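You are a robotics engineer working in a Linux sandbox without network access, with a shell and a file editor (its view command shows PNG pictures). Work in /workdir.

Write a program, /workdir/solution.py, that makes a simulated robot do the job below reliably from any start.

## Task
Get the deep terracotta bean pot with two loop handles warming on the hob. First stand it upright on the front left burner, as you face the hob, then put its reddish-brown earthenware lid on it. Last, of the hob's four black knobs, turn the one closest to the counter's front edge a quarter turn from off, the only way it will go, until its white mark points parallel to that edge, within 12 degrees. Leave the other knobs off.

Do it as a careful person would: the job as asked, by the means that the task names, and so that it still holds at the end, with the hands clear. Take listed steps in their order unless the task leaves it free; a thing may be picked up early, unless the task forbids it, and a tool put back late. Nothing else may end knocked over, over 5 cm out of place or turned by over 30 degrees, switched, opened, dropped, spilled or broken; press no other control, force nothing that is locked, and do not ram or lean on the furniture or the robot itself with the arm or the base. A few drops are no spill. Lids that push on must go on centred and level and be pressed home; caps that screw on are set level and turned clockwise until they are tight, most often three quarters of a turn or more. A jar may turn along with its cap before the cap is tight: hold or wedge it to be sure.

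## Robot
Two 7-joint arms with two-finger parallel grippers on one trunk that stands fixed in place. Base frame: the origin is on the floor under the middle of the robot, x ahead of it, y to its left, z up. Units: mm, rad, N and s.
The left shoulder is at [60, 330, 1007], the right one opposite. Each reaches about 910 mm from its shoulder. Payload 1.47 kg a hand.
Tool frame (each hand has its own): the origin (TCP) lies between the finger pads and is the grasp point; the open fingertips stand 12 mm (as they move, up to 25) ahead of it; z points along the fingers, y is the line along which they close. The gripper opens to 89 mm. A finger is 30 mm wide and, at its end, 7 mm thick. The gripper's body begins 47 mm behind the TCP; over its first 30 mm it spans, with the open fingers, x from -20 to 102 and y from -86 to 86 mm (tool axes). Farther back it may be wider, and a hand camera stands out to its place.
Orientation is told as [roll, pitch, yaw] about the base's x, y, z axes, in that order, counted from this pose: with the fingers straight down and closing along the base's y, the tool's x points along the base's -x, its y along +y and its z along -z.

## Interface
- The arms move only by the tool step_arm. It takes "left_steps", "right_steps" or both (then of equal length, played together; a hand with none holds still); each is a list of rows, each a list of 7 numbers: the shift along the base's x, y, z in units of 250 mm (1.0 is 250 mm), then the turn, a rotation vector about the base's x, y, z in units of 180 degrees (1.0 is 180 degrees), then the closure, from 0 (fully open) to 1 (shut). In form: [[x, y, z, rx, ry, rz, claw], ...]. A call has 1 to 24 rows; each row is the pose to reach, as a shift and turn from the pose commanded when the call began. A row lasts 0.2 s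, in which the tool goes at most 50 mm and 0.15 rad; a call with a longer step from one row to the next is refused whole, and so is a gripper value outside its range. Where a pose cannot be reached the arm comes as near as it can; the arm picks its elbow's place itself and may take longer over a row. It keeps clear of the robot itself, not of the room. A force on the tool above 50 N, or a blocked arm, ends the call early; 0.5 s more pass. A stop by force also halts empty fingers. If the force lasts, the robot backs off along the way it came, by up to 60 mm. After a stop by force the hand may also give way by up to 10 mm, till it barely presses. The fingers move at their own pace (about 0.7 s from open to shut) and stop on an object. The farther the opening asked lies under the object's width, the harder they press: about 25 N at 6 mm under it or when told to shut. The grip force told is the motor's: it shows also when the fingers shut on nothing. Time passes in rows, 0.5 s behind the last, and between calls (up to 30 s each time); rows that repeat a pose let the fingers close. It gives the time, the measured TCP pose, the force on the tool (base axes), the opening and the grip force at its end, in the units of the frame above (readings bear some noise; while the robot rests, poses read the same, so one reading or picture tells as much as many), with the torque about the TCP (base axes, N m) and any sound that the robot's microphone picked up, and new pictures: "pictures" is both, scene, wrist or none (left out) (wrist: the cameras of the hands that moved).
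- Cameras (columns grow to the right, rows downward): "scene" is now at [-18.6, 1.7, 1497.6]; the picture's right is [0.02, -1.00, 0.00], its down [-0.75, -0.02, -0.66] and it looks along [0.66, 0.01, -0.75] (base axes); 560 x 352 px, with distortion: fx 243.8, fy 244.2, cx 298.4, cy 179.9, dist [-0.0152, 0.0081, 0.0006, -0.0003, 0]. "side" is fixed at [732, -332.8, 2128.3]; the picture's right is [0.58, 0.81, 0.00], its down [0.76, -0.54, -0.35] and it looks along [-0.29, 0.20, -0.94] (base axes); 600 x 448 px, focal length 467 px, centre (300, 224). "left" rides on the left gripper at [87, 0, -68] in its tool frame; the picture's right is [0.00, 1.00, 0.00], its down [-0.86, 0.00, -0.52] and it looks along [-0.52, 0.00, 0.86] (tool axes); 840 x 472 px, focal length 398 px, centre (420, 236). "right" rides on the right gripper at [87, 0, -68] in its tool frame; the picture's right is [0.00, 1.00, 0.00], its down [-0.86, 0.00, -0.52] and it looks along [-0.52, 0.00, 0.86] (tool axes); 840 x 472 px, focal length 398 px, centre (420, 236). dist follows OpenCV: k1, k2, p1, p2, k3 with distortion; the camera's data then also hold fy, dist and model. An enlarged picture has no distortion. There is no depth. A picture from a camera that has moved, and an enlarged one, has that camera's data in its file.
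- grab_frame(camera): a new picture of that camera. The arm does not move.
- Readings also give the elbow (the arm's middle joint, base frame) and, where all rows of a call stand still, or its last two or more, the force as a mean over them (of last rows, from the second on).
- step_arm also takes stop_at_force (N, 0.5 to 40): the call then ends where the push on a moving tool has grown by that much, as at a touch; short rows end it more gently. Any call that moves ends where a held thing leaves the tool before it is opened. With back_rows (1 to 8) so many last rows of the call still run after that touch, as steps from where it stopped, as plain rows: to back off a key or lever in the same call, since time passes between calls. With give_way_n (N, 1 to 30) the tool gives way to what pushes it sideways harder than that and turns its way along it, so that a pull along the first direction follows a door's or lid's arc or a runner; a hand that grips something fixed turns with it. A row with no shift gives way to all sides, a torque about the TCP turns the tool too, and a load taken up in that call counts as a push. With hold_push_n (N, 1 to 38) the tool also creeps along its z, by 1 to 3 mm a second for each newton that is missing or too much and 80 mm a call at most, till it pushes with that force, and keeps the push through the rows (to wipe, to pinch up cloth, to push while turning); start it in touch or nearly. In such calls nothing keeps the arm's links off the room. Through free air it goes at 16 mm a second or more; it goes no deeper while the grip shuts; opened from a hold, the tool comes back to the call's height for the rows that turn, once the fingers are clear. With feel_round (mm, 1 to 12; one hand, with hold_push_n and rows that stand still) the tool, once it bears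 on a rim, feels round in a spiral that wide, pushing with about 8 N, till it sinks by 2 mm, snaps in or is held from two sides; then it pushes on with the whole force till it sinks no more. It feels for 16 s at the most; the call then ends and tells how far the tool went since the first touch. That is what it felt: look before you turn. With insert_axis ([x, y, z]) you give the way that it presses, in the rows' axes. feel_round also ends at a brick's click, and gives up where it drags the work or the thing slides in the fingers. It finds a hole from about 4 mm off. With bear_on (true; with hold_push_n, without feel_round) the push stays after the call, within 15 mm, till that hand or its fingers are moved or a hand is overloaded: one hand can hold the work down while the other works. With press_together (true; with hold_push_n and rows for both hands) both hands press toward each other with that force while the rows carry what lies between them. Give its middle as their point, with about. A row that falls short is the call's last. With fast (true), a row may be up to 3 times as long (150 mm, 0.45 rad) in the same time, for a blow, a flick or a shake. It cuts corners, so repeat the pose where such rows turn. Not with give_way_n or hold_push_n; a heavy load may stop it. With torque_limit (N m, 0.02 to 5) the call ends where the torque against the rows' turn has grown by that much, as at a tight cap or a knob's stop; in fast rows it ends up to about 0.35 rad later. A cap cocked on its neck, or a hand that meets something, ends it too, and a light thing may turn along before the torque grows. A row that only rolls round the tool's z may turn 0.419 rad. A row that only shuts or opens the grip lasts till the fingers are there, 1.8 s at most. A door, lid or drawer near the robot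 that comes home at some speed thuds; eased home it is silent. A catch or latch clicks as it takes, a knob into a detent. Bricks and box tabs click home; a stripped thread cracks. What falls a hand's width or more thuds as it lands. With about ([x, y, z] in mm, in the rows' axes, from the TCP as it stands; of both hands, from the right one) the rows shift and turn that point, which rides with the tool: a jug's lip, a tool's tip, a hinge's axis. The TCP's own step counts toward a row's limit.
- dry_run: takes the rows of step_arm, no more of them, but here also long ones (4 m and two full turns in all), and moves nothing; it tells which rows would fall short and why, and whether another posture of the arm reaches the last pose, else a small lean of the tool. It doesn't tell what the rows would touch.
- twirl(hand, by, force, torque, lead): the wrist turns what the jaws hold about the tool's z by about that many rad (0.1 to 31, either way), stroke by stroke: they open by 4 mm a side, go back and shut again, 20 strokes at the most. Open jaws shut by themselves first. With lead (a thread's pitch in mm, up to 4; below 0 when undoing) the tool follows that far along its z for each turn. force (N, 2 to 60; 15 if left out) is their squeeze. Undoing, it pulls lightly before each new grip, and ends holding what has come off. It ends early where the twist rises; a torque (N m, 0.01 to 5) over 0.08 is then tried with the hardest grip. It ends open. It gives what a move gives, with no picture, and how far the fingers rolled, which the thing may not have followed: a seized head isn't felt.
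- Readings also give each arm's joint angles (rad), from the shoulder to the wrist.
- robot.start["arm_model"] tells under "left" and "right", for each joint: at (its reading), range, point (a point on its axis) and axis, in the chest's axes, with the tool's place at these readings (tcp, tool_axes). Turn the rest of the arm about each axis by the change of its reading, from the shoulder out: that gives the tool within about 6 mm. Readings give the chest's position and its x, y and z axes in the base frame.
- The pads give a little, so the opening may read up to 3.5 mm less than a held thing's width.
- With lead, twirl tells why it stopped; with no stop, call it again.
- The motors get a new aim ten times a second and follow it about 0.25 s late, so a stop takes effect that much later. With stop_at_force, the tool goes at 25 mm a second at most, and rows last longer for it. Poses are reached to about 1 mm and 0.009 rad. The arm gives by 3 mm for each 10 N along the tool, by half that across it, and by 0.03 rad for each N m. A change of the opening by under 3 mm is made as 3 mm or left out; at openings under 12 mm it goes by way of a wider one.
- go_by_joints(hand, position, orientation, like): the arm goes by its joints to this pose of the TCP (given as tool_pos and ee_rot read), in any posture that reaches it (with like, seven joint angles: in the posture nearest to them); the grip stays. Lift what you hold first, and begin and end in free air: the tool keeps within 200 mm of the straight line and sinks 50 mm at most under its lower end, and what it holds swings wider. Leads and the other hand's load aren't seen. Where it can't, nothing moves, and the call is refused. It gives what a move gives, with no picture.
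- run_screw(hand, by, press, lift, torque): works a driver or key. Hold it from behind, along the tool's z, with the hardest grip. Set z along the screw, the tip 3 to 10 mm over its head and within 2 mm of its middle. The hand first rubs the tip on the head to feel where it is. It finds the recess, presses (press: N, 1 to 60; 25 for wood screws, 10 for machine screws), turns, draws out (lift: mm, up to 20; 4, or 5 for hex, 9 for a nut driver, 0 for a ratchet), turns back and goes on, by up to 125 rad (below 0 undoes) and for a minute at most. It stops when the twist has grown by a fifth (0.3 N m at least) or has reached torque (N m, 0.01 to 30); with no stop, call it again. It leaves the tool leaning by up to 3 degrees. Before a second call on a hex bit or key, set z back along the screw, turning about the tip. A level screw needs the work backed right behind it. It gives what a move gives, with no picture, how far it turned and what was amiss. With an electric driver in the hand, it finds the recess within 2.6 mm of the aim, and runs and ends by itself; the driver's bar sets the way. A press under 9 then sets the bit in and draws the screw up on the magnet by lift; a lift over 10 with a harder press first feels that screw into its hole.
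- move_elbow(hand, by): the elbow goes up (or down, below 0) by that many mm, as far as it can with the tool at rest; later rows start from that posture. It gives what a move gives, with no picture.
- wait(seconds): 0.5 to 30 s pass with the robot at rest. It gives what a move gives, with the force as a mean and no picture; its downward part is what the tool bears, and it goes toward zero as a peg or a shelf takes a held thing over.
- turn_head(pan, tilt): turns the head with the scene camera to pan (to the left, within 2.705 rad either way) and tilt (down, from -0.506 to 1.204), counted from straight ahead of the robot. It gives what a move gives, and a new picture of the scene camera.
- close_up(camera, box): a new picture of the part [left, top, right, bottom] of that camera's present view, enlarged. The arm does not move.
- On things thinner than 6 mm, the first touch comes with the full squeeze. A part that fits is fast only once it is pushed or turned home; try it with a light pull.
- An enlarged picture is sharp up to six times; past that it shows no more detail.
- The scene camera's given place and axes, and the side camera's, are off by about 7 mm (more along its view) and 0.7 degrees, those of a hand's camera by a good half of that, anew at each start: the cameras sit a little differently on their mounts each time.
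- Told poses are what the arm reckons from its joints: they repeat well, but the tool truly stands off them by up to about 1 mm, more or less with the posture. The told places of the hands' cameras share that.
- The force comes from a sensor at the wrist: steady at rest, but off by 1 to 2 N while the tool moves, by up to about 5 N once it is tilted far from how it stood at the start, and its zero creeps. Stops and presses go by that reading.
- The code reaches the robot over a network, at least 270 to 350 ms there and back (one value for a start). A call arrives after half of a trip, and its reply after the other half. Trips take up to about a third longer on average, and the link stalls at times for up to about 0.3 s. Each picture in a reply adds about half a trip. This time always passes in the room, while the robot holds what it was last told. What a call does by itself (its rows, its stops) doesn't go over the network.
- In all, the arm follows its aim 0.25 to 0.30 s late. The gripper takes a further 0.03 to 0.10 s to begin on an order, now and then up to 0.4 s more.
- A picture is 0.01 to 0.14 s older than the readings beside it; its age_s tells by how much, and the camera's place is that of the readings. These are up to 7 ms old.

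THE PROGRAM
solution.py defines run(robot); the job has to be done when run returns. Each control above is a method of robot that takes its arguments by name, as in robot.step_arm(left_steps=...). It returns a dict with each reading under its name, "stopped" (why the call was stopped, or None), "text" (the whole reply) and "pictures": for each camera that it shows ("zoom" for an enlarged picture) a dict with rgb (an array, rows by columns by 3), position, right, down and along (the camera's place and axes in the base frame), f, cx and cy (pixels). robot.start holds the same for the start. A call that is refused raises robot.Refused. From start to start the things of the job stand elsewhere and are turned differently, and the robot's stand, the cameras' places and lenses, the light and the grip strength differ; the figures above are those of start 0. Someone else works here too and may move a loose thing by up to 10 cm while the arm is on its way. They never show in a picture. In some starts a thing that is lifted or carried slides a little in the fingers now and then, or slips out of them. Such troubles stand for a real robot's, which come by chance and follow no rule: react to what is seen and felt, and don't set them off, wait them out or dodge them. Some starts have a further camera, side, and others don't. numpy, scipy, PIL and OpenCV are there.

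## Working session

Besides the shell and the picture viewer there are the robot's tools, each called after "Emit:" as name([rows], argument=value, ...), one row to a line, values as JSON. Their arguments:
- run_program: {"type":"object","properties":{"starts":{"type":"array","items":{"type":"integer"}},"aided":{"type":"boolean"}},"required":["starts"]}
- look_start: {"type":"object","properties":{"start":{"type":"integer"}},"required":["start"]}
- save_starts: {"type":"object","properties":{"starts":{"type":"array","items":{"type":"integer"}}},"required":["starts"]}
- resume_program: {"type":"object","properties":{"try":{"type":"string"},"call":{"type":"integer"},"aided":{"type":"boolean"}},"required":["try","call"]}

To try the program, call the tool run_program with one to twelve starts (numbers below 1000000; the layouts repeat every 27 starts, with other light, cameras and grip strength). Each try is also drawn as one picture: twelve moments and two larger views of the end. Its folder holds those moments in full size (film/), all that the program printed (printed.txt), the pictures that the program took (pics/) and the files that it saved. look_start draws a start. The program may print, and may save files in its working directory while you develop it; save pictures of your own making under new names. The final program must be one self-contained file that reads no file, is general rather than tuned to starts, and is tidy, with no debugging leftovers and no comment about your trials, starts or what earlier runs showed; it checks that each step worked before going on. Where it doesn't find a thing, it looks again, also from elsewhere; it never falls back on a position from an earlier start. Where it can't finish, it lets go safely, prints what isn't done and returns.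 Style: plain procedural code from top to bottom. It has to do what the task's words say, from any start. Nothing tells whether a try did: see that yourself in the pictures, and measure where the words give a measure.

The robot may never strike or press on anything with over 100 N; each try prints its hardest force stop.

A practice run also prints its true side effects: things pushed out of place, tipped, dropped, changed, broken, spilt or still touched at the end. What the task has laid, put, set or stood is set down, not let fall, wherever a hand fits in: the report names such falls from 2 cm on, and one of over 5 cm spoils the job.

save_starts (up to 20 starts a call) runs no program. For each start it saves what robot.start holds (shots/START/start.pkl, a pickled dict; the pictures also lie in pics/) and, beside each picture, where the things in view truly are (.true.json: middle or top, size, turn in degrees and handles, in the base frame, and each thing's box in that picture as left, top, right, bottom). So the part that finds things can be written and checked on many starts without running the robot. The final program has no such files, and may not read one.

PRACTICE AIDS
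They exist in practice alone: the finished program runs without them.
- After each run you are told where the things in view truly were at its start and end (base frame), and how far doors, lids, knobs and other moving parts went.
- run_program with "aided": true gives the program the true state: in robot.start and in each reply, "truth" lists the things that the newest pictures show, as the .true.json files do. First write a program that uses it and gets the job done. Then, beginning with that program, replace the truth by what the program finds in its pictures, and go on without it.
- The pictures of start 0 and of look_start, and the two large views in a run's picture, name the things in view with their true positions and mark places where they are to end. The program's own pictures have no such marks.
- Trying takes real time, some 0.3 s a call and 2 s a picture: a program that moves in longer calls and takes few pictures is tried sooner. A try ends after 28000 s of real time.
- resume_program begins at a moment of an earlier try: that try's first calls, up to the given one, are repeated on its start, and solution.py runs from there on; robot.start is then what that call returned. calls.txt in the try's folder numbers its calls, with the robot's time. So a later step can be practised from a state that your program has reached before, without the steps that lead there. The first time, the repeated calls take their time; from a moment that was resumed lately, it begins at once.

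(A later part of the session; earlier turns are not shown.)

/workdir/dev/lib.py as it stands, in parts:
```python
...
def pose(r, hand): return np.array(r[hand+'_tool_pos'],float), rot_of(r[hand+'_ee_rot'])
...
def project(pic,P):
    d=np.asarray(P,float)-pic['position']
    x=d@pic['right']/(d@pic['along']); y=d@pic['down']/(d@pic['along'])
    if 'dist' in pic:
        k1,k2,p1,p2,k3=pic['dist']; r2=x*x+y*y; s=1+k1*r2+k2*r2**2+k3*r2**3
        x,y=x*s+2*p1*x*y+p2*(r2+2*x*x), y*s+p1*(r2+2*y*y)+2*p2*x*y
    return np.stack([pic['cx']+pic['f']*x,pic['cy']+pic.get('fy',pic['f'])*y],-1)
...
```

Emit:
run_program(starts=[0,1,2,9,16,23], aided=true)

```text
start 0: the program ran to its end; ended at 84 s after 32 calls; force stops 0; side effects: none; picture: runs/007_start0/film.png
truly, at the start (base frame, mm): bean pot middle [700.0, -157.0, 1038.0], turned -90.0 degrees; hob front left ring top [700.0, 75.0, 978.0], turned -90.0 degrees; lid middle [562.0, 411.0, 951.0], turned -81.0 degrees; hob front left knob middle [640.0, -340.0, 950.0], turned to 0.0 degrees (shut 0.0, open 160.0)
truly, at the end (base frame, mm): bean pot middle [700.0, 75.0, 1038.0], turned -90.0 degrees; hob front left ring top [700.0, 75.0, 978.0], turned -90.0 degrees; lid middle [612.0, 331.0, 951.0], turned -82.0 degrees; hob front left knob middle [640.0, -340.0, 950.0], turned to 0.0 degrees (shut 0.0, open 160.0); curtain ring middle [482.0, 408.0, 870.0], slid to 0.0 (shut 0.0, open 722.0); curtain ring middle [482.0, 295.0, 870.0], slid to 0.0 (shut 0.0, open 642.0); hob curtain middle [482.0, 549.0, 870.0], slid to 0.0 (shut 0.0, open 802.0); dishwasher program dial middle [573.0, 265.0, 777.0], turned to 0.0 degrees (shut 0.0, open 240.0); curtain ring middle [482.0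, 152.0, 870.0], slid to 0.0 (shut 0.0, open 562.0); salt cellar middle [900.0, 425.0, 995.0], turned -90.0 degrees; curtain ring middle [482.0, 67.0, 870.0], slid to 0.0 (shut 0.0, open 481.0); cruet bowl middle [930.0, 400.0, 974.0], turned -90.0 degrees; pepper pot middle [950.0, 355.0, 1000.0], turned -90.0 degrees; chilli pot middle [965.0, 430.0, 988.0], turned -90.0 degrees
truly, parts that move: hob front left knob turns from 0 (shut) to 160 (open) degrees: 0 at the start, 0 to 0 on the way, 0 at the end; curtain ring slides from 0 (shut) to 722 (open) mm: 0 at the start, 0 to 0 on the way, 0 at the end; hob curtain slides from 0 (shut) to 802 (open) mm: 0 at the start, 0 to 0 on the way, 0 at the end; curtain ring slides from 0 (shut) to 642 (open) mm: 0 at the start, 0 to 0 on the way, 0 at the end; curtain ring slides from 0 (shut) to 562 (open) mm: 0 at the start, 0 to 0 on the way, 0 at the end; curtain ring slides from 0 (shut) to 481 (open) mm: 0 at the start, 0 to 0 on the way, 0 at the end; hob back left knob turns from 0 (shut) to 160 (open) degrees: 0 at the start, 0 to 0 on the way, 0 at the end; curtain ring slides from 0 (shut) to 321 (open) mm: 0 at the start, 0 to 0 on the way, 0 at the end
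 0.009]
@ potlook t=70 ('bea', [700.0, 75.0, 1038.0], -90.0, 0) ('lid', [562.0, 411.0, 951.0], -81.0, 0) w 88.7 88.4 Fz 0.3 0.2  
t=72.6 | l p=[502.3, 402.0, 1179.5] rpy=[0.009, 0.661, -2.98] F=[-0.2, 0.0, 0.0] T=[-0.03, -0.02, -0.02] w=88.7 gf=0.1 q=[-0.094, -0.562, -0.054, 2.227, -0.038, 0.815, 0.028]
@ lidfar t=73 ('bea', [700.0, 75.0, 1038.0], -90.0, 0) ('lid', [562.0, 411.0, 951.0], -81.0, 0) w 88.7 88.4 Fz 0.0 -0.5  
t=74.3 | l p=[533.2, 406.3, 1075.2] rpy=[0.007, 0.66, -2.979] F=[-0.2, 0.0, -0.2] T=[-0.01, -0.04, 0.0] w=52.7 gf=0.2 q=[-0.096, -0.435, -0.061, 2.431, -0.044, 0.485, 0.031]
@ lidmid t=74 ('bea', [700.0, 75.0, 1038.0], -90.0, 0) ('lid', [562.0, 411.0, 951.0], -81.0, 0) w 52.7 88.4 Fz -0.2 0.0  
t=75.9 | l p=[557.8, 410.6, 1014.9] rpy=[0.007, 0.66, -2.979] F=[-0.1, 0.3, 0.2] T=[-0.06, 0.0, -0.04] w=52.7 gf=0.1 q=[-0.089, -0.276, -0.073, 2.478, -0.037, 0.279, 0.024]
@ lidnear t=76 ('bea', [700.0, 75.0, 1038.0], -90.0, 0) ('lid', [593.0, 360.0, 951.0], -81.0, 0) w 52.7 88.4 Fz 0.2 -0.2  
   resync left [-9.  15.1 12.2] 
t=79.4 | l p=[580.1, 374.5, 987.2] rpy=[0.009, 0.663, -2.978] F=[-0.1, 0.4, 0.1] T=[-0.05, -0.01, -0.03] w=52.7 gf=0.0 q=[-0.143, -0.168, 0.051, 2.463, -0.155, 0.185, 0.213] STOP: stopped in row 2 (left hand): the force on the tool changed by as much as was asked; the commanded pose now lies on the row's line, as far along as the tool got
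@ lidat t=79 ('bea', [700.0, 75.0, 1038.0], -90.0, 0) ('lid', [612.0, 331.0, 951.0], -82.0, 0) w 52.7 88.4 Fz 0.1 0.0  stopped in row 2 (left hand): the force on the tool changed by as much as was asked; the commanded pose now lies on the row's line, as far along as the tool got
@ FAIL time_s: 79.4
left_tool_pos: [580.1, 374.5, 987.2]
left_ee_rot: [0.009, 0.663, -2.978]
left_contact_force: [-0.1, 0.4, 0.1]
left_wrist_torque: [-0.05, -0.01, -0.03]
left_gripper_width: 52.7
left_gripper_force: 0.0
left_joint angles: [-0.143, -0.168, 0.051, 2.463, -0.155, 0.185, 0.213]
left_elbow: [63 stopped in row 2 (left hand): the force on the tool changed by as much as was asked; the commanded pose now lies on the row's line, as far along as the tool got
@ fail t=79 ('bea', [700.0, 75.0, 1038.0], -90.0, 0) ('lid', [612.0, 331.0, 951.0], -82.0, 0) w 52.7 88.4 Fz 0.1 0.0  
@ fail t=83 ('bea', [700.0, 75.0, 1038.0], -90.0, 0) ('lid', [612.0, 331.0, 951.0], -82.0, 0) w 52.7 88.4 Fz 0.1 0.0  
@ fail2 t=79 ('bea', [700.0, 75.0, 1038.0], -90.0, 0) ('lid', [612.0, 331.0, 951.0], -82.0, 0) w 52.7 88.4 Fz 0.1 0.0

start 1: the program ran to its end; ended at 124 s after 49 calls; force stops 0; side effects: none; picture: runs/007_start1/film.png
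truly, at the start (base frame, mm): bean pot middle [700.0, -207.0, 1038.0], turned -90.0 degrees; hob front left ring top [700.0, 25.0, 978.0], turned -90.0 degrees; lid middle [652.0, 274.0, 951.0], turned -164.0 degrees; hob front left knob middle [640.0, -390.0, 950.0], turned to 0.0 degrees (shut 0.0, open 160.0); curtain ring middle [482.0, -206.0, 870.0], slid to 0.0 (shut 0.0, open 321.0); curtain ring middle [482.0, -102.0, 870.0], slid to 0.0 (shut 0.0, open 401.0); curtain ring middle [482.0, -338.0, 870.0], slid to 0.0 (shut 0.0, open 241.0); curtain ring middle [482.0, 102.0, 870.0], slid to 0.0 (shut 0.0, open 562.0)
truly, at the end (base frame, mm): bean pot middle [700.0, 24.0, 1038.0], turned -90.0 degrees; hob front left ring top [700.0, 25.0, 978.0], turned -90.0 degrees; lid middle [700.0, 24.0, 1119.0], turned 176.0 degrees; hob front left knob middle [640.0, -390.0, 950.0], turned to 89.8 degrees (shut 0.0, open 160.0); curtain ring middle [482.0, 358.0, 870.0], slid to 0.0 (shut 0.0, open 722.0); hob curtain middle [482.0, 499.0, 870.0], slid to 0.0 (shut 0.0, open 802.0); curtain ring middle [482.0, 245.0, 870.0], slid to 0.0 (shut 0.0, open 642.0); curtain ring middle [482.0, -429.0, 870.0], slid to 0.0 (shut 0.0, open 160.0)
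truly, parts that move: hob front left knob turns from 0 (shut) to 160 (open) degrees: 0 at the start, 0 to 89.8 on the way, 89.8 at the end; curtain ring slides from 0 (shut) to 321 (open) mm: 0 at the start, 0 to 0 on the way, 0 at the end; curtain ring slides from 0 (shut) to 401 (open) mm: 0 at the start, 0 to 0 on the way, 0 at the end; curtain ring slides from 0 (shut) to 241 (open) mm: 0 at the start, 0 to 0 on the way, 0 at the end; curtain ring slides from 0 (shut) to 562 (open) mm: 0 at the start, 0 to 0 on the way, 0 at the end; hob curtain slides from 0 (shut) to 802 (open) mm: 0 at the start, 0 to 0 on the way, 0 at the end; curtain ring slides from 0 (shut) to 722 (open) mm: 0 at the start, 0 to 0 on the way, 0 at the end; curtain ring slides from 0 (shut) to 80 (open) mm: 0 at the start, 0 to 0 on the way, 0 at the end
] rpy=[0.012, 0.781, -2.963] F=[0.6, -0.4, -1.0] T=[0.05, -0.05, 0.07] w=88.4 gf=0.0 q=[-0.063, -0.674, -0.066, 2.11, -0.077, 0.923, 0.061]
t=101.6 | r p=[599.3, -391.1, 1094.3] rpy=[-0.005, 0.438, 3.138] F=[0.0, 0.3, 0.1] T=[-0.06, 0.01, -0.02] w=88.8 gf=0.0 q=[-0.208, -0.113, 0.072, 1.957, 0.089, 0.866, -0.176]
@ knobfar t=102 ('bea', [700.0, 24.0, 1038.0], -90.0, 0) ('lid', [700.0, 24.0, 1119.0], 176.0, 0) w 88.4 88.8 Fz -0.3 0.1  
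t=103.0 | r p=[634.8, -390.4, 1016.6] rpy=[-0.004, 0.184, 3.14] F=[0.0, 0.7, 1.3] T=[-0.11, 0.02, -0.01] w=66.8 gf=0.3 q=[-0.188, 0.202, 0.084, 1.7, 0.005, 1.059, -0.108]
@ knobnear t=103 ('bea', [700.0, 24.0, 1038.0], -90.0, 0) ('lid', [700.0, 24.0, 1119.0], 176.0, 0) w 88.4 66.8 Fz -0.6 1.3  
t=105.9 | r p=[639.5, -390.0, 1013.9] rpy=[0.0, 0.005, -2.361] F=[0.0, -0.1, -0.1] T=[0.01, 0.0, 0.0] w=66.8 gf=0.0 q=[-0.23, 0.374, 0.161, 1.428, -0.056, 1.342, -0.848]
t=108.5 | r p=[639.6, -390.1, 967.1] rpy=[0.0, 0.005, -2.361] F=[-0.2, 0.0, 0.0] T=[0.0, -0.02, 0.0] w=66.8 gf=0.0 q=[-0.232, 0.386, 0.157, 1.543, -0.059, 1.215, -0.846]
t=110.4 | r p=[639.6, -390.1, 966.9] rpy=[-0.003, 0.002, -2.361] F=[-0.9, 0.3, 0.0] T=[-0.35, -0.44, -0.04] w=35.2 gf=24.7 q=[-0.23, 0.389, 0.157, 1.536, -0.059, 1.223, -0.845]
t=115.8 | r p=[639.8, -388.9, 966.9] rpy=[-0.003, -0.002, 2.355] F=[-0.5, 2.8, 0.4] T=[-0.09, 0.13, -0.06] w=35.2 gf=24.5 q=[-0.054, 0.384, -0.059, 1.541, 0.028, 1.216, 0.668]
@ turned t=116 ('bea', [700.0, 24.0, 1038.0], -90.0, 0) ('lid', [700.0, 24.0, 1119.0], 176.0, 0) w 88.4 35.2 Fz -0.5 0.4 click 
t=117.2 | r p=[639.8, -390.0, 967.0] rpy=[-0.003, -0.002, 2.355] F=[0.0, 0.0, -0.2] T=[0.01, -0.01, 0.0] w=66.8 gf=0.2 q=[-0.056, 0.384, -0.059, 1.539, 0.028, 1.218, 0.667]
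t=118.8 | r p=[640.2, -389.7, 1017.1] rpy=[-0.003, -0.002, 2.355] F=[-0.1, 0.0, -0.4] T=[-0.01, -0.01, 0.0] w=66.8 gf=0.0 q=[-0.056, 0.374, -0.061, 1.41, 0.028, 1.358, 0.668]
t=121.2 | r p=[599.7, -390.2, 1093.4] rpy=[-0.005, 0.438, 3.138] F=[0.1, 0.2, 0.0] T=[-0.04, 0.02, -0.01] w=88.8 gf=0.0 q=[-0.08, -0.112, -0.047, 1.958, 0.07, 0.862, -0.161]
@ knobend t=121 ('bea', [700.0, 24.0, 1038.0], -90.0, 0) ('lid', [700.0, 24.0, 1119.0], 176.0, 0) w 88.4 88.8 Fz -0.3 0.0  
t=123.7 | r p=[469.8, -619.7, 1269.3] rpy=[-0.007, 0.782, 2.7] F=[0.5, 0.2, -0.2] T=[-0.05, 0.06, -0.03] w=88.8 gf=0.0 q=[-0.295, -0.407, -0.288, 1.908, 0.012, 0.853, -0.171]
@ head3 t=124 ('bea', [700.0, 24.0, 1038.0], -90.0, 0) ('lid', [700.0, 24.0, 1119.0], 176.0, 0) w 88.4 88.8 Fz -0.5 -0.2

start 2: the program ran to its end; ended at 87 s after 35 calls; force stops 0; side effects: none; picture: runs/007_start2/film.png
truly, at the start (base frame, mm): bean pot middle [650.0, -307.0, 1038.0], turned -90.0 degrees; hob front left ring top [650.0, -75.0, 978.0], turned -90.0 degrees; lid middle [629.0, 264.0, 951.0], turned -7.0 degrees; hob front left knob middle [590.0, -490.0, 950.0], turned to 0.0 degrees (shut 0.0, open 160.0); curtain ring middle [432.0, 2.0, 870.0], slid to 0.0 (shut 0.0, open 562.0); curtain ring middle [432.0, -83.0, 870.0], slid to 0.0 (shut 0.0, open 481.0); curtain ring middle [432.0, 145.0, 870.0], slid to 0.0 (shut 0.0, open 642.0); curtain ring middle [432.0, -306.0, 870.0], slid to 0.0 (shut 0.0, open 321.0); curtain ring middle [432.0, -202.0, 870.0], slid to 0.0 (shut 0.0, open 401.0); curtain ring middle [432.0, -438.0, 870.0], slid to 0.0 (shut 0.0, open 241.0); curtain ring middle [432.0, 258.0, 870.0], slid to 0.0 (shut 0.0, open 722.0)
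truly, at the end (base frame, mm): bean pot middle [650.0, -75.0, 1038.0], turned -90.0 degrees; hob front left ring top [650.0, -75.0, 978.0], turned -90.0 degrees; lid middle [629.0, 264.0, 951.0], turned -7.0 degrees; hob front left knob middle [590.0, -490.0, 950.0], turned to 0.0 degrees (shut 0.0, open 160.0); salt cellar middle [850.0, 275.0, 995.0], turned -90.0 degrees; cruet bowl middle [880.0, 250.0, 974.0], turned -90.0 degrees; pepper pot middle [900.0, 205.0, 1000.0], turned -90.0 degrees; curtain ring middle [432.0, 258.0, 870.0], slid to 0.0 (shut 0.0, open 722.0); chilli pot middle [915.0, 280.0, 988.0], turned -90.0 degrees; curtain ring middle [432.0, 145.0, 870.0], slid to 0.0 (shut 0.0, open 642.0); hob curtain middle [432.0, 399.0, 870.0], slid to 0.0 (shut 0.0, open 802.0); dishwasher program dial middle [523.0, 115.0, 777.0], turned to 0.0 degrees (shut 0.0, open 240.0); lid middle [822.0, -700.0, 1123.0], turned -95.0 degrees; soap bottle middle [950.0, 465.0, 1005.0], turned -60.0 degrees; lid middle [854.0, -614.0, 1123.0], turned -80.0 degrees; curtain ring middle [432.0, -529.0, 870.0], slid to 0.0 (shut 0.0, open 160.0)
truly, parts that move: hob front left knob turns from 0 (shut) to 160 (open) degrees: 0 at the start, 0 to 0 on the way, 0 at the end; curtain ring slides from 0 (shut) to 562 (open) mm: 0 at the start, 0 to 0 on the way, 0 at the end; curtain ring slides from 0 (shut) to 481 (open) mm: 0 at the start, 0 to 0 on the way, 0 at the end; curtain ring slides from 0 (shut) to 642 (open) mm: 0 at the start, 0 to 0 on the way, 0 at the end; curtain ring slides from 0 (shut) to 321 (open) mm: 0 at the start, 0 to 0 on the way, 0 at the end; curtain ring slides from 0 (shut) to 401 (open) mm: 0 at the start, 0 to 0 on the way, 0 at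 the end; curtain ring slides from 0 (shut) to 241 (open) mm: 0 at the start, 0 to 0 on the way, 0 at the end; curtain ring slides from 0 (shut) to 722 (open) mm: 0 at the start, 0 to 0 on the way, 0 at the end
 -7.0, 0) w 53.5 88.5 Fz 0.2 0.2  
t=73.8 | l p=[624.9, 264.6, 1015.4] rpy=[0.008, 0.663, 3.028] F=[-0.2, 0.3, 0.1] T=[-0.04, -0.03, -0.01] w=53.5 gf=0.0 q=[0.024, -0.061, 0.093, 2.262, 0.04, 0.278, -0.033]
@ lidnear t=74 ('bea', [650.0, -75.0, 1038.0], -90.0, 0) ('lid', [629.0, 264.0, 951.0], -7.0, 0) w 53.5 88.5 Fz 0.1 0.2  
t=76.5 | l p=[624.5, 265.2, 974.6] rpy=[0.009, 0.662, 3.03] F=[-0.2, 0.1, 0.2] T=[0.0, 0.0, 0.0] w=53.5 gf=0.0 q=[0.024, 0.003, 0.093, 2.32, 0.035, 0.157, -0.03]
@ lidat t=76 ('bea', [650.0, -75.0, 1038.0], -90.0, 0) ('lid', [629.0, 264.0, 951.0], -7.0, 0) w 53.5 88.5 Fz 0.2 0.1  
t=78.6 | l p=[624.4, 265.2, 974.9] rpy=[0.009, 0.662, 3.03] F=[-0.9, 0.0, 0.4] T=[0.04, -0.05, 0.05] w=31.6 gf=26.8 q=[0.024, 0.002, 0.093, 2.32, 0.035, 0.159, -0.031]
@ lidshut t=79 ('bea', [650.0, -75.0, 1038.0], -90.0, 0) ('lid', [629.0, 265.0, 951.0], -7.0, 0) w 31.6 88.5 Fz 0.4 0.2  
t=80.5 | l p=[624.5, 265.3, 995.8] rpy=[0.009, 0.662, 3.03] F=[-0.2, 0.3, -1.9] T=[-0.02, 0.0, -0.01] w=31.6 gf=26.9 q=[0.024, -0.033, 0.091, 2.293, 0.038, 0.22, -0.033]
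@ lidlift t=80 ('bea', [650.0, -75.0, 1038.0], -90.0, 0) ('lid', [629.0, 265.0, 972.0], -7.0, 0) w 31.6 88.5 Fz -1.9 0.1  
   resync left [ -0.5   0.9 -68. ] 
t=82.5 | l p=[624.5, 265.4, 1102.0] rpy=[0.009, 0.662, 3.03] F=[-0.4, 0.4, -0.4] T=[-0.04, -0.11, -0.02] w=0.0 gf=21.8 q=[0.023, -0.145, 0.086, 2.094, 0.04, 0.531, -0.03] STOP: stopped in row 5 (left hand): the held thing left the tool; the commanded pose is now the measured one
@ lidup t=82 ('bea', [650.0, -75.0, 1038.0], -90.0, 0) ('lid', [629.0, 264.0, 951.0], -7.0, 0) w 0.0 88.5 Fz -0.4 0.3  stopped in row 5 (left hand): the held thing left the tool; the commanded pose is now the measured one
@ FAIL time_s: 82.5
left_tool_pos: [624.5, 265.4, 1102.0]
left_ee_rot: [0.009, 0.662, 3.03]
left_contact_force: [-0.4, 0.4, -0.4]
left_wrist_torque: [-0.04, -0.11, -0.02]
left_gripper_width: 0.0
left_gripper_force: 21.8
left_joint angles: [0.023, -0.145, 0.086, 2.094, 0.04, 0.531, -0.03]
left_elbow: [68.9, stopped in row 5 (left hand): the held thing left the tool; the commanded pose is now the measured one
@ fail t=82 ('bea', [650.0, -75.0, 1038.0], -90.0, 0) ('lid', [629.0, 264.0, 951.0], -7.0, 0) w 0.0 88.5 Fz -0.4 0.3  
@ fail t=86 ('bea', [650.0, -75.0, 1038.0], -90.0, 0) ('lid', [629.0, 264.0, 951.0], -7.0, 0) w 0.0 88.5 Fz 0.2 0.1  
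@ fail2 t=82 ('bea', [650.0, -75.0, 1038.0], -90.0, 0) ('lid', [629.0, 264.0, 951.0], -7.0, 0) w 0.0 88.5 Fz -0.4 0.3

start 9: the program ran to its end; ended at 122 s after 49 calls; force stops 0; side effects: none; picture: runs/007_start9/film.png
truly, at the start (base frame, mm): bean pot middle [600.0, -157.0, 1038.0], turned -90.0 degrees; hob front left ring top [600.0, 75.0, 978.0], turned -90.0 degrees; lid middle [471.0, 290.0, 951.0], turned 166.0 degrees; hob front left knob middle [540.0, -340.0, 950.0], turned to 0.0 degrees (shut 0.0, open 160.0); curtain ring middle [382.0, 152.0, 870.0], slid to 0.0 (shut 0.0, open 562.0); curtain ring middle [382.0, 67.0, 870.0], slid to 0.0 (shut 0.0, open 481.0); curtain ring middle [382.0, 295.0, 870.0], slid to 0.0 (shut 0.0, open 642.0); curtain ring middle [382.0, -52.0, 870.0], slid to 0.0 (shut 0.0, open 401.0); curtain ring middle [382.0, -156.0, 870.0], slid to 0.0 (shut 0.0, open 321.0); curtain ring middle [382.0, -288.0, 870.0], slid to 0.0 (shut 0.0, open 241.0); curtain ring middle [382.0, 408.0, 870.0], slid to 0.0 (shut 0.0, open 722.0)
truly, at the end (base frame, mm): bean pot middle [600.0, 76.0, 1038.0], turned -90.0 degrees; hob front left ring top [600.0, 75.0, 978.0], turned -90.0 degrees; lid middle [600.0, 77.0, 1119.0], turned 147.0 degrees; hob front left knob middle [540.0, -340.0, 950.0], turned to 90.1 degrees (shut 0.0, open 160.0); curtain ring middle [382.0, 408.0, 870.0], slid to 0.0 (shut 0.0, open 722.0); lid middle [855.0, -595.0, 1123.0], turned -95.0 degrees; curtain ring middle [382.0, 295.0, 870.0], slid to 0.0 (shut 0.0, open 642.0); salt cellar middle [800.0, 425.0, 995.0], turned -90.0 degrees
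truly, parts that move: hob front left knob turns from 0 (shut) to 160 (open) degrees: 0 at the start, 0 to 90.1 on the way, 90.1 at the end; curtain ring slides from 0 (shut) to 562 (open) mm: 0 at the start, 0 to 0 on the way, 0 at the end; curtain ring slides from 0 (shut) to 481 (open) mm: 0 at the start, 0 to 0 on the way, 0 at the end; curtain ring slides from 0 (shut) to 642 (open) mm: 0 at the start, 0 to 0 on the way, 0 at the end; curtain ring slides from 0 (shut) to 401 (open) mm: 0 at the start, 0 to 0 on the way, 0 at the end; curtain ring slides from 0 (shut) to 321 (open) mm: 0 at the start, 0 to 0 on the way, 0 at the end; curtain ring slides from 0 (shut) to 241 (open) mm: 0 at the start, 0 to 0 on the way, 0 at the end; curtain ring slides from 0 (shut) to 722 (open) mm: 0 at the start, 0 to 0 on the way, 0 at the end
 | l p=[469.9, 399.1, 1269.9] rpy=[0.002, 0.782, -2.962] F=[0.2, 0.2, -0.7] T=[-0.04, -0.06, -0.04] w=88.3 gf=0.0 q=[-0.075, -0.674, -0.052, 2.108, -0.082, 0.925, 0.072]
t=98.5 | r p=[499.3, -340.7, 1094.3] rpy=[0.0, 0.44, 3.138] F=[0.6, 0.2, 0.0] T=[-0.04, 0.08, -0.01] w=88.3 gf=0.0 q=[-0.201, -0.473, 0.141, 2.279, 0.113, 0.894, -0.108]
@ knobfar t=98 ('bea', [600.0, 76.0, 1038.0], -90.0, 0) ('lid', [600.0, 77.0, 1119.0], 147.0, 0) w 88.3 88.3 Fz -0.4 0.0  
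t=100.5 | r p=[534.8, -340.7, 1014.3] rpy=[0.0, 0.174, 3.138] F=[0.3, 0.0, 0.0] T=[0.0, 0.06, 0.0] w=66.4 gf=0.1 q=[-0.218, -0.141, 0.183, 2.105, 0.037, 1.002, -0.047]
@ knobnear t=100 ('bea', [600.0, 76.0, 1038.0], -90.0, 0) ('lid', [600.0, 77.0, 1119.0], 147.0, 0) w 88.3 66.4 Fz -0.4 0.0  
t=103.5 | r p=[540.1, -340.0, 1014.1] rpy=[-0.002, 0.002, -2.356] F=[0.0, -0.2, 0.0] T=[0.03, 0.0, 0.0] w=66.4 gf=0.1 q=[-0.18, 0.01, 0.159, 1.894, 0.0, 1.239, -0.806]
t=106.2 | r p=[539.5, -339.8, 967.1] rpy=[-0.004, 0.0, -2.356] F=[0.2, -0.1, 0.1] T=[0.01, 0.01, -0.01] w=66.4 gf=0.1 q=[-0.176, 0.037, 0.157, 1.998, -0.003, 1.108, -0.803]
t=107.6 | r p=[540.0, -340.3, 967.6] rpy=[0.0, 0.003, -2.356] F=[3.9, -0.5, 0.2] T=[-0.15, -0.22, -0.04] w=35.2 gf=28.1 q=[-0.176, 0.035, 0.157, 2.0, -0.003, 1.105, -0.803]
t=113.1 | r p=[540.0, -340.3, 968.1] rpy=[0.001, 0.004, 2.354] F=[0.7, 0.0, 0.0] T=[0.04, 0.05, 0.05] w=35.2 gf=28.1 q=[-0.143, 0.033, 0.124, 2.0, -0.009, 1.105, 0.773]
@ turned t=113 ('bea', [600.0, 76.0, 1038.0], -90.0, 0) ('lid', [600.0, 77.0, 1119.0], 147.0, 0) w 88.3 35.2 Fz -0.6 0.0 click 
t=114.5 | r p=[540.0, -340.3, 968.0] rpy=[0.001, 0.004, 2.353] F=[0.0, -0.1, 0.0] T=[0.03, 0.0, 0.0] w=66.9 gf=0.0 q=[-0.143, 0.035, 0.124, 2.0, -0.009, 1.105, 0.773]
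t=116.2 | r p=[539.6, -339.4, 1018.6] rpy=[0.001, 0.005, 2.353] F=[0.3, -0.1, 0.1] T=[0.03, 0.04, -0.01] w=66.9 gf=0.0 q=[-0.14, 0.002, 0.122, 1.89, -0.003, 1.246, 0.771]
t=118.6 | r p=[499.7, -339.9, 1094.0] rpy=[0.002, 0.433, 3.136] F=[0.8, 0.4, 0.0] T=[-0.06, 0.12, -0.03] w=88.8 gf=0.0 q=[-0.08, -0.463, 0.044, 2.274, 0.04, 0.897, -0.049]
@ knobend t=119 ('bea', [600.0, 76.0, 1038.0], -90.0, 0) ('lid', [600.0, 77.0, 1119.0], 147.0, 0) w 88.3 88.8 Fz -0.4 0.0  
t=121.2 | r p=[469.7, -620.3, 1270.2] rpy=[0.001, 0.784, 2.707] F=[1.6, 1.3, -0.1] T=[-0.17, 0.15, -0.22] w=88.8 gf=0.0 q=[-0.283, -0.407, -0.297, 1.904, 0.002, 0.852, -0.168]
@ head3 t=121 ('bea', [600.0, 76.0, 1038.0], -90.0, 0) ('lid', [600.0, 77.0, 1119.0], 147.0, 0) w 88.3 88.8 Fz -0.5 -0.1

start 16: the program ran to its end; ended at 125 s after 49 calls; force stops 0; side effects: none; picture: runs/007_start16/film.png
truly, at the start (base frame, mm): bean pot middle [600.0, -257.0, 1038.0], turned -90.0 degrees; hob front left ring top [600.0, -25.0, 978.0], turned -90.0 degrees; lid middle [556.0, 221.0, 951.0], turned 173.0 degrees; hob front left knob middle [540.0, -440.0, 950.0], turned to 0.0 degrees (shut 0.0, open 160.0); curtain ring middle [382.0, 52.0, 870.0], slid to 0.0 (shut 0.0, open 562.0); curtain ring middle [382.0, -33.0, 870.0], slid to 0.0 (shut 0.0, open 481.0); curtain ring middle [382.0, 195.0, 870.0], slid to 0.0 (shut 0.0, open 642.0); curtain ring middle [382.0, -152.0, 870.0], slid to 0.0 (shut 0.0, open 401.0); curtain ring middle [382.0, 308.0, 870.0], slid to 0.0 (shut 0.0, open 722.0)
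truly, at the end (base frame, mm): bean pot middle [599.0, -25.0, 1038.0], turned -90.0 degrees; hob front left ring top [600.0, -25.0, 978.0], turned -90.0 degrees; lid middle [598.0, -25.0, 1119.0], turned 153.0 degrees; hob front left knob middle [540.0, -440.0, 950.0], turned to 89.9 degrees (shut 0.0, open 160.0); curtain ring middle [382.0, -615.0, 870.0], slid to 0.0 (shut 0.0, open 80.0); hob curtain middle [382.0, 449.0, 870.0], slid to 0.0 (shut 0.0, open 802.0); hob back left knob middle [660.0, -440.0, 950.0], turned to 0.0 degrees (shut 0.0, open 160.0); curtain ring middle [382.0, 308.0, 870.0], slid to 0.0 (shut 0.0, open 722.0); curtain ring middle [382.0, -479.0, 870.0], slid to 0.0 (shut 0.0, open 160.0); salt cellar middle [800.0, 325.0, 995.0], turned -90.0 degrees
truly, parts that move: hob front left knob turns from 0 (shut) to 160 (open) degrees: 0 at the start, 0 to 89.9 on the way, 89.9 at the end; curtain ring slides from 0 (shut) to 562 (open) mm: 0 at the start, 0 to 0 on the way, 0 at the end; curtain ring slides from 0 (shut) to 481 (open) mm: 0 at the start, 0 to 0 on the way, 0 at the end; curtain ring slides from 0 (shut) to 642 (open) mm: 0 at the start, 0 to 0 on the way, 0 at the end; curtain ring slides from 0 (shut) to 401 (open) mm: 0 at the start, 0 to 0 on the way, 0 at the end; curtain ring slides from 0 (shut) to 722 (open) mm: 0 at the start, 0 to 0 on the way, 0 at the end; hob curtain slides from 0 (shut) to 802 (open) mm: 0 at the start, 0 to 0 on the way, 0 at the end; curtain ring slides from 0 (shut) to 80 (open) mm: 0 at the start, 0 to 0 on the way, 0 at the end
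py=[0.005, 0.789, -2.972] F=[0.2, 0.6, 0.5] T=[-0.08, 0.07, -0.06] w=88.3 gf=0.2 q=[-0.082, -0.677, -0.054, 2.117, -0.065, 0.911, 0.049]
t=100.1 | r p=[499.7, -439.2, 1093.8] rpy=[0.0, 0.435, 3.135] F=[-0.8, -0.1, 0.0] T=[0.0, -0.08, 0.02] w=88.3 gf=0.1 q=[-0.262, -0.407, -0.024, 2.227, 0.136, 0.908, -0.342]
@ knobfar t=100 ('bea', [599.0, -25.0, 1038.0], -90.0, 0) ('lid', [598.0, -25.0, 1119.0], 153.0, 0) w 88.3 88.3 Fz 0.5 0.0  
t=102.4 | r p=[534.8, -439.3, 1014.6] rpy=[-0.004, 0.175, 3.137] F=[-0.3, 0.0, 0.1] T=[-0.01, -0.02, 0.01] w=66.5 gf=0.1 q=[-0.258, -0.096, 0.014, 2.056, 0.054, 1.011, -0.264]
@ knobnear t=102 ('bea', [599.0, -25.0, 1038.0], -90.0, 0) ('lid', [598.0, -25.0, 1119.0], 153.0, 0) w 88.3 66.5 Fz 0.4 0.1  
t=105.4 | r p=[539.9, -439.6, 1014.6] rpy=[0.004, 0.002, -2.358] F=[-0.2, 0.1, 0.0] T=[-0.02, -0.02, 0.01] w=66.5 gf=0.2 q=[-0.232, 0.045, 0.009, 1.85, -0.002, 1.241, -1.007]
t=108.2 | r p=[539.9, -439.9, 968.5] rpy=[0.002, 0.0, -2.358] F=[0.0, 0.1, 0.0] T=[-0.02, 0.01, 0.02] w=66.5 gf=0.2 q=[-0.23, 0.073, 0.007, 1.95, -0.002, 1.117, -1.007]
t=110.3 | r p=[540.2, -440.1, 968.7] rpy=[0.004, 0.0, -2.36] F=[1.3, -3.0, 0.1] T=[-0.15, -0.11, -0.03] w=35.2 gf=25.5 q=[-0.23, 0.073, 0.007, 1.95, -0.003, 1.115, -1.005]
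t=116.0 | r p=[540.3, -440.5, 968.9] rpy=[0.002, 0.002, 2.355] F=[0.0, -2.7, -0.1] T=[-0.02, 0.03, 0.04] w=35.2 gf=25.4 q=[-0.176, 0.077, -0.051, 1.946, 0.002, 1.119, 0.56]
@ turned t=116 ('bea', [599.0, -25.0, 1038.0], -90.0, 0) ('lid', [598.0, -25.0, 1119.0], 153.0, 0) w 88.3 35.2 Fz 0.4 -0.1 click 
t=117.9 | r p=[540.1, -439.6, 969.0] rpy=[-0.004, -0.002, 2.353] F=[-0.1, 0.2, 0.1] T=[-0.04, 0.0, 0.0] w=66.8 gf=0.0 q=[-0.178, 0.075, -0.049, 1.946, 0.009, 1.119, 0.557]
t=119.5 | r p=[539.6, -439.5, 1018.7] rpy=[-0.004, -0.002, 2.353] F=[-0.1, 0.3, 0.0] T=[-0.04, -0.01, 0.0] w=66.8 gf=0.1 q=[-0.176, 0.047, -0.051, 1.838, 0.007, 1.257, 0.559]
t=121.9 | r p=[499.8, -439.3, 1094.2] rpy=[0.0, 0.435, -3.138] F=[-0.4, -0.1, 0.1] T=[0.0, -0.03, 0.01] w=88.8 gf=0.0 q=[-0.103, -0.412, -0.162, 2.225, 0.061, 0.906, -0.297]
@ knobend t=122 ('bea', [599.0, -25.0, 1038.0], -90.0, 0) ('lid', [598.0, -25.0, 1119.0], 153.0, 0) w 88.3 88.8 Fz 0.2 0.1  
t=124.1 | r p=[469.8, -619.9, 1270.3] rpy=[0.0, 0.784, 2.707] F=[-0.5, -0.2, 0.1] T=[-0.01, -0.05, 0.07] w=88.8 gf=0.0 q=[-0.284, -0.407, -0.293, 1.906, 0.005, 0.852, -0.169]
@ head3 t=124 ('bea', [599.0, -25.0, 1038.0], -90.0, 0) ('lid', [598.0, -25.0, 1119.0], 153.0, 0) w 88.3 88.8 Fz 0.5 0.1

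start 23: the program ran to its end; ended at 120 s after 49 calls; force stops 0; side effects: none; picture: runs/007_start23/film.png
truly, at the start (base frame, mm): bean pot middle [600.0, -257.0, 1038.0], turned -90.0 degrees; hob front left ring top [600.0, -25.0, 978.0], turned -90.0 degrees; lid middle [454.0, 187.0, 951.0], turned -177.0 degrees; hob front left knob middle [540.0, -440.0, 950.0], turned to 0.0 degrees (shut 0.0, open 160.0); curtain ring middle [382.0, 52.0, 870.0], slid to 0.0 (shut 0.0, open 562.0); curtain ring middle [382.0, -33.0, 870.0], slid to 0.0 (shut 0.0, open 481.0); curtain ring middle [382.0, 195.0, 870.0], slid to 0.0 (shut 0.0, open 642.0); curtain ring middle [382.0, -256.0, 870.0], slid to 0.0 (shut 0.0, open 321.0); curtain ring middle [382.0, -152.0, 870.0], slid to 0.0 (shut 0.0, open 401.0); curtain ring middle [382.0, 308.0, 870.0], slid to 0.0 (shut 0.0, open 722.0)
truly, at the end (base frame, mm): bean pot middle [600.0, -25.0, 1038.0], turned -90.0 degrees; hob front left ring top [600.0, -25.0, 978.0], turned -90.0 degrees; lid middle [600.0, -25.0, 1119.0], turned 170.0 degrees; hob front left knob middle [540.0, -440.0, 950.0], turned to 90.0 degrees (shut 0.0, open 160.0); lid middle [804.0, -650.0, 1123.0], turned -95.0 degrees; lid middle [836.0, -564.0, 1123.0], turned -80.0 degrees; curtain ring middle [382.0, -615.0, 870.0], slid to 0.0 (shut 0.0, open 80.0); hob curtain middle [382.0, 449.0, 870.0], slid to 0.0 (shut 0.0, open 802.0); hob back left knob middle [660.0, -440.0, 950.0], turned to 0.0 degrees (shut 0.0, open 160.0); curtain ring middle [382.0, 308.0, 870.0], slid to 0.0 (shut 0.0, open 722.0); oil bottle middle [804.0, -650.0, 1029.0], turned -95.0 degrees; curtain ring middle [382.0, -479.0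, 870.0], slid to 0.0 (shut 0.0, open 160.0); salt cellar middle [800.0, 325.0, 995.0], turned -90.0 degrees
truly, parts that move: hob front left knob turns from 0 (shut) to 160 (open) degrees: 0 at the start, 0 to 90 on the way, 90 at the end; curtain ring slides from 0 (shut) to 562 (open) mm: 0 at the start, 0 to 0 on the way, 0 at the end; curtain ring slides from 0 (shut) to 481 (open) mm: 0 at the start, 0 to 0 on the way, 0 at the end; curtain ring slides from 0 (shut) to 642 (open) mm: 0 at the start, 0 to 0 on the way, 0 at the end; curtain ring slides from 0 (shut) to 321 (open) mm: 0 at the start, 0 to 0 on the way, 0 at the end; curtain ring slides from 0 (shut) to 401 (open) mm: 0 at the start, 0 to 0 on the way, 0 at the end; curtain ring slides from 0 (shut) to 722 (open) mm: 0 at the start, 0 to 0 on the way, 0 at the end; hob curtain slides from 0 (shut) to 802 (open) mm: 0 at the start, 0 to 0 on the way, 0 at the end
1270.1] rpy=[-0.005, 0.782, -2.975] F=[0.3, -0.7, 0.0] T=[0.05, 0.0, 0.13] w=88.4 gf=0.1 q=[-0.051, -0.674, -0.07, 2.107, -0.099, 0.927, 0.073]
t=97.2 | r p=[500.5, -439.2, 1094.6] rpy=[0.0, 0.438, -3.14] F=[-0.3, -0.3, -0.3] T=[0.05, -0.08, 0.04] w=88.9 gf=0.0 q=[-0.241, -0.407, -0.044, 2.225, 0.131, 0.906, -0.347]
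@ knobfar t=97 ('bea', [600.0, -25.0, 1038.0], -90.0, 0) ('lid', [600.0, -25.0, 1119.0], 170.0, 0) w 88.4 88.9 Fz -0.4 -0.3  
t=99.4 | r p=[536.1, -440.0, 1015.2] rpy=[0.002, 0.173, -3.142] F=[-0.1, 0.0, -0.1] T=[0.01, -0.02, 0.0] w=66.9 gf=0.0 q=[-0.239, -0.091, -0.003, 2.049, 0.045, 1.014, -0.264]
@ knobnear t=99 ('bea', [600.0, -25.0, 1038.0], -90.0, 0) ('lid', [600.0, -25.0, 1119.0], 170.0, 0) w 88.4 66.9 Fz -0.3 -0.1  
t=101.6 | r p=[540.5, -439.9, 1015.2] rpy=[0.0, 0.0, -2.36] F=[0.2, -0.8, -0.4] T=[0.1, 0.03, -0.01] w=66.9 gf=0.0 q=[-0.216, 0.051, -0.009, 1.841, 0.0, 1.248, -1.007]
t=104.3 | r p=[540.7, -439.8, 969.4] rpy=[0.002, 0.002, -2.36] F=[0.2, 0.2, -0.3] T=[-0.04, 0.03, 0.0] w=66.9 gf=0.0 q=[-0.215, 0.075, -0.01, 1.944, 0.002, 1.121, -1.009]
t=105.8 | r p=[540.5, -439.7, 969.5] rpy=[0.0, 0.002, -2.358] F=[-1.6, 2.9, 0.8] T=[0.03, 0.02, 0.05] w=34.8 gf=27.1 q=[-0.215, 0.075, -0.01, 1.946, 0.002, 1.121, -1.009]
t=111.2 | r p=[540.4, -440.6, 969.6] rpy=[0.0, 0.0, 2.353] F=[0.0, -2.3, 0.3] T=[-0.19, 0.16, 0.01] w=34.8 gf=27.0 q=[-0.161, 0.077, -0.068, 1.943, 0.005, 1.122, 0.559]
@ turned t=111 ('bea', [600.0, -25.0, 1038.0], -90.0, 0) ('lid', [600.0, -25.0, 1119.0], 170.0, 0) w 88.4 34.8 Fz 0.1 0.3 click 
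t=113.6 | r p=[540.4, -439.5, 968.5] rpy=[0.0, 0.0, 2.353] F=[-0.2, -0.3, -0.1] T=[0.05, -0.05, 0.01] w=66.9 gf=0.1 q=[-0.161, 0.077, -0.066, 1.946, 0.005, 1.119, 0.56]
t=115.3 | r p=[539.8, -439.5, 1019.2] rpy=[0.0, 0.002, 2.353] F=[-0.2, -0.1, 0.3] T=[0.01, -0.05, -0.01] w=66.9 gf=0.0 q=[-0.159, 0.047, -0.066, 1.836, 0.002, 1.257, 0.562]
t=117.5 | r p=[499.6, -439.1, 1094.1] rpy=[0.001, 0.438, 3.14] F=[-0.2, -0.4, -0.1] T=[0.04, -0.03, 0.04] w=88.9 gf=0.1 q=[-0.089, -0.417, -0.171, 2.231, 0.049, 0.897, -0.281]
@ knobend t=118 ('bea', [600.0, -25.0, 1038.0], -90.0, 0) ('lid', [600.0, -25.0, 1119.0], 170.0, 0) w 88.4 88.9 Fz -0.5 -0.1  
t=119.8 | r p=[470.2, -619.7, 1270.6] rpy=[-0.005, 0.78, 2.7] F=[0.0, 0.4, -0.3] T=[-0.04, -0.05, -0.01] w=88.9 gf=0.0 q=[-0.271, -0.407, -0.305, 1.899, -0.003, 0.859, -0.159]
@ head3 t=120 ('bea', [600.0, -25.0, 1038.0], -90.0, 0) ('lid', [600.0, -25.0, 1119.0], 170.0, 0) w 88.4 88.9 Fz -0.2 -0.3
```

```bash
cd /workdir; cat > dev/data.py <<'E'
import pickle, glob, numpy as np
def load(run):
    K=pickle.load(open(f'/workdir/runs/{run}/keep.pkl','rb')); out={}; known={}
    for tag,r in K:
        for t in r.get('truth',[]):
            if t['name']=='lid' and t['size'][0]<100: continue
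            known[t['name']]=t
        r['known']=dict(known); out[tag]=r
    return out
RUNS=sorted(p.split('/')[-2] for p in glob.glob('/workdir/runs/00[789]_start*/keep.pkl'))
E
cat > dev/g4.py <<'E'
import sys; sys.path.insert(0,'dev')
from lib import *
from data import *
import cv2
np.set_printoptions(precision=2,suppress=True,linewidth=200)
D=load('007_start1')
for tag,r in D.items():
    for h in ('left',):
        if h in r['pictures'] and tag in('start','parkL','look','far','at','lidnear','over','done'):
            p,R=pose(r,h); c=r['pictures'][h]; print(tag,R.T@(c['position']-p),(R.T@c['along']).round(4),(R.T@c['right']).round(4))
ims=[]
for run in RUNS[:4]:
    D=load(run)
    ims.append(np.hstack([D['parkL']['pictures']['left']['rgb'],D['parkR']['pictures']['right']['rgb']]))
g=cv2.resize(np.vstack(ims),None,fx=.5,fy=.5,interpolation=cv2.INTER_AREA)
D=load(RUNS[1]); r=D['parkR']; pic=r['pictures']['right']; p,R=pose(r,'right')
im=cv2.resize(pic['rgb'],None,fx=4,fy=4,interpolation=cv2.INTER_CUBIC)
im=(255*(im/255.)**.6).astype(np.uint8)
for s in (1,-1):
    V=np.array([[x,s*y,z] for x in(-15,15) for y in(44.5,51.5) for z in(-15,12)])
    uv=project(pic,V@R.T+p)
    cv2.polylines(im,[(cv2.convexHull(uv.astype(np.float32))*4).astype(int)],True,(255,0,0),1)
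f=np.hstack([im[1150:,480:1320]])
f=np.vstack([f,np.zeros((g.shape[0]-f.shape[0],840,3),np.uint8)])
cv2.imwrite('view/m.png',np.hstack([g,f])[:,:,::-1])
E
python3 dev/g4.py
```

```text
start [ 86.61   0.63 -67.84] [-0.52 -0.    0.86] [-0.  1.  0.]
parkL [ 87.18  -0.75 -67.61] [-0.52  0.    0.86] [ 0.  1. -0.]
look [ 86.86  -0.97 -68.38] [-0.52  0.    0.86] [ 0.  1. -0.]
far [ 86.06  -0.29 -68.29] [-0.52 -0.    0.86] [0. 1. 0.]
at [ 85.93  -0.27 -68.32] [-0.52  0.    0.86] [0. 1. 0.]
lidnear [ 87.01  -0.75 -67.98] [-0.52  0.    0.86] [-0.  1. -0.]
over [ 86.81  -0.66 -68.29] [-0.52  0.    0.86] [-0.  1. -0.]
done [ 86.81  -0.92 -68.2 ] [-0.52  0.    0.86] [0. 1. 0.]
```

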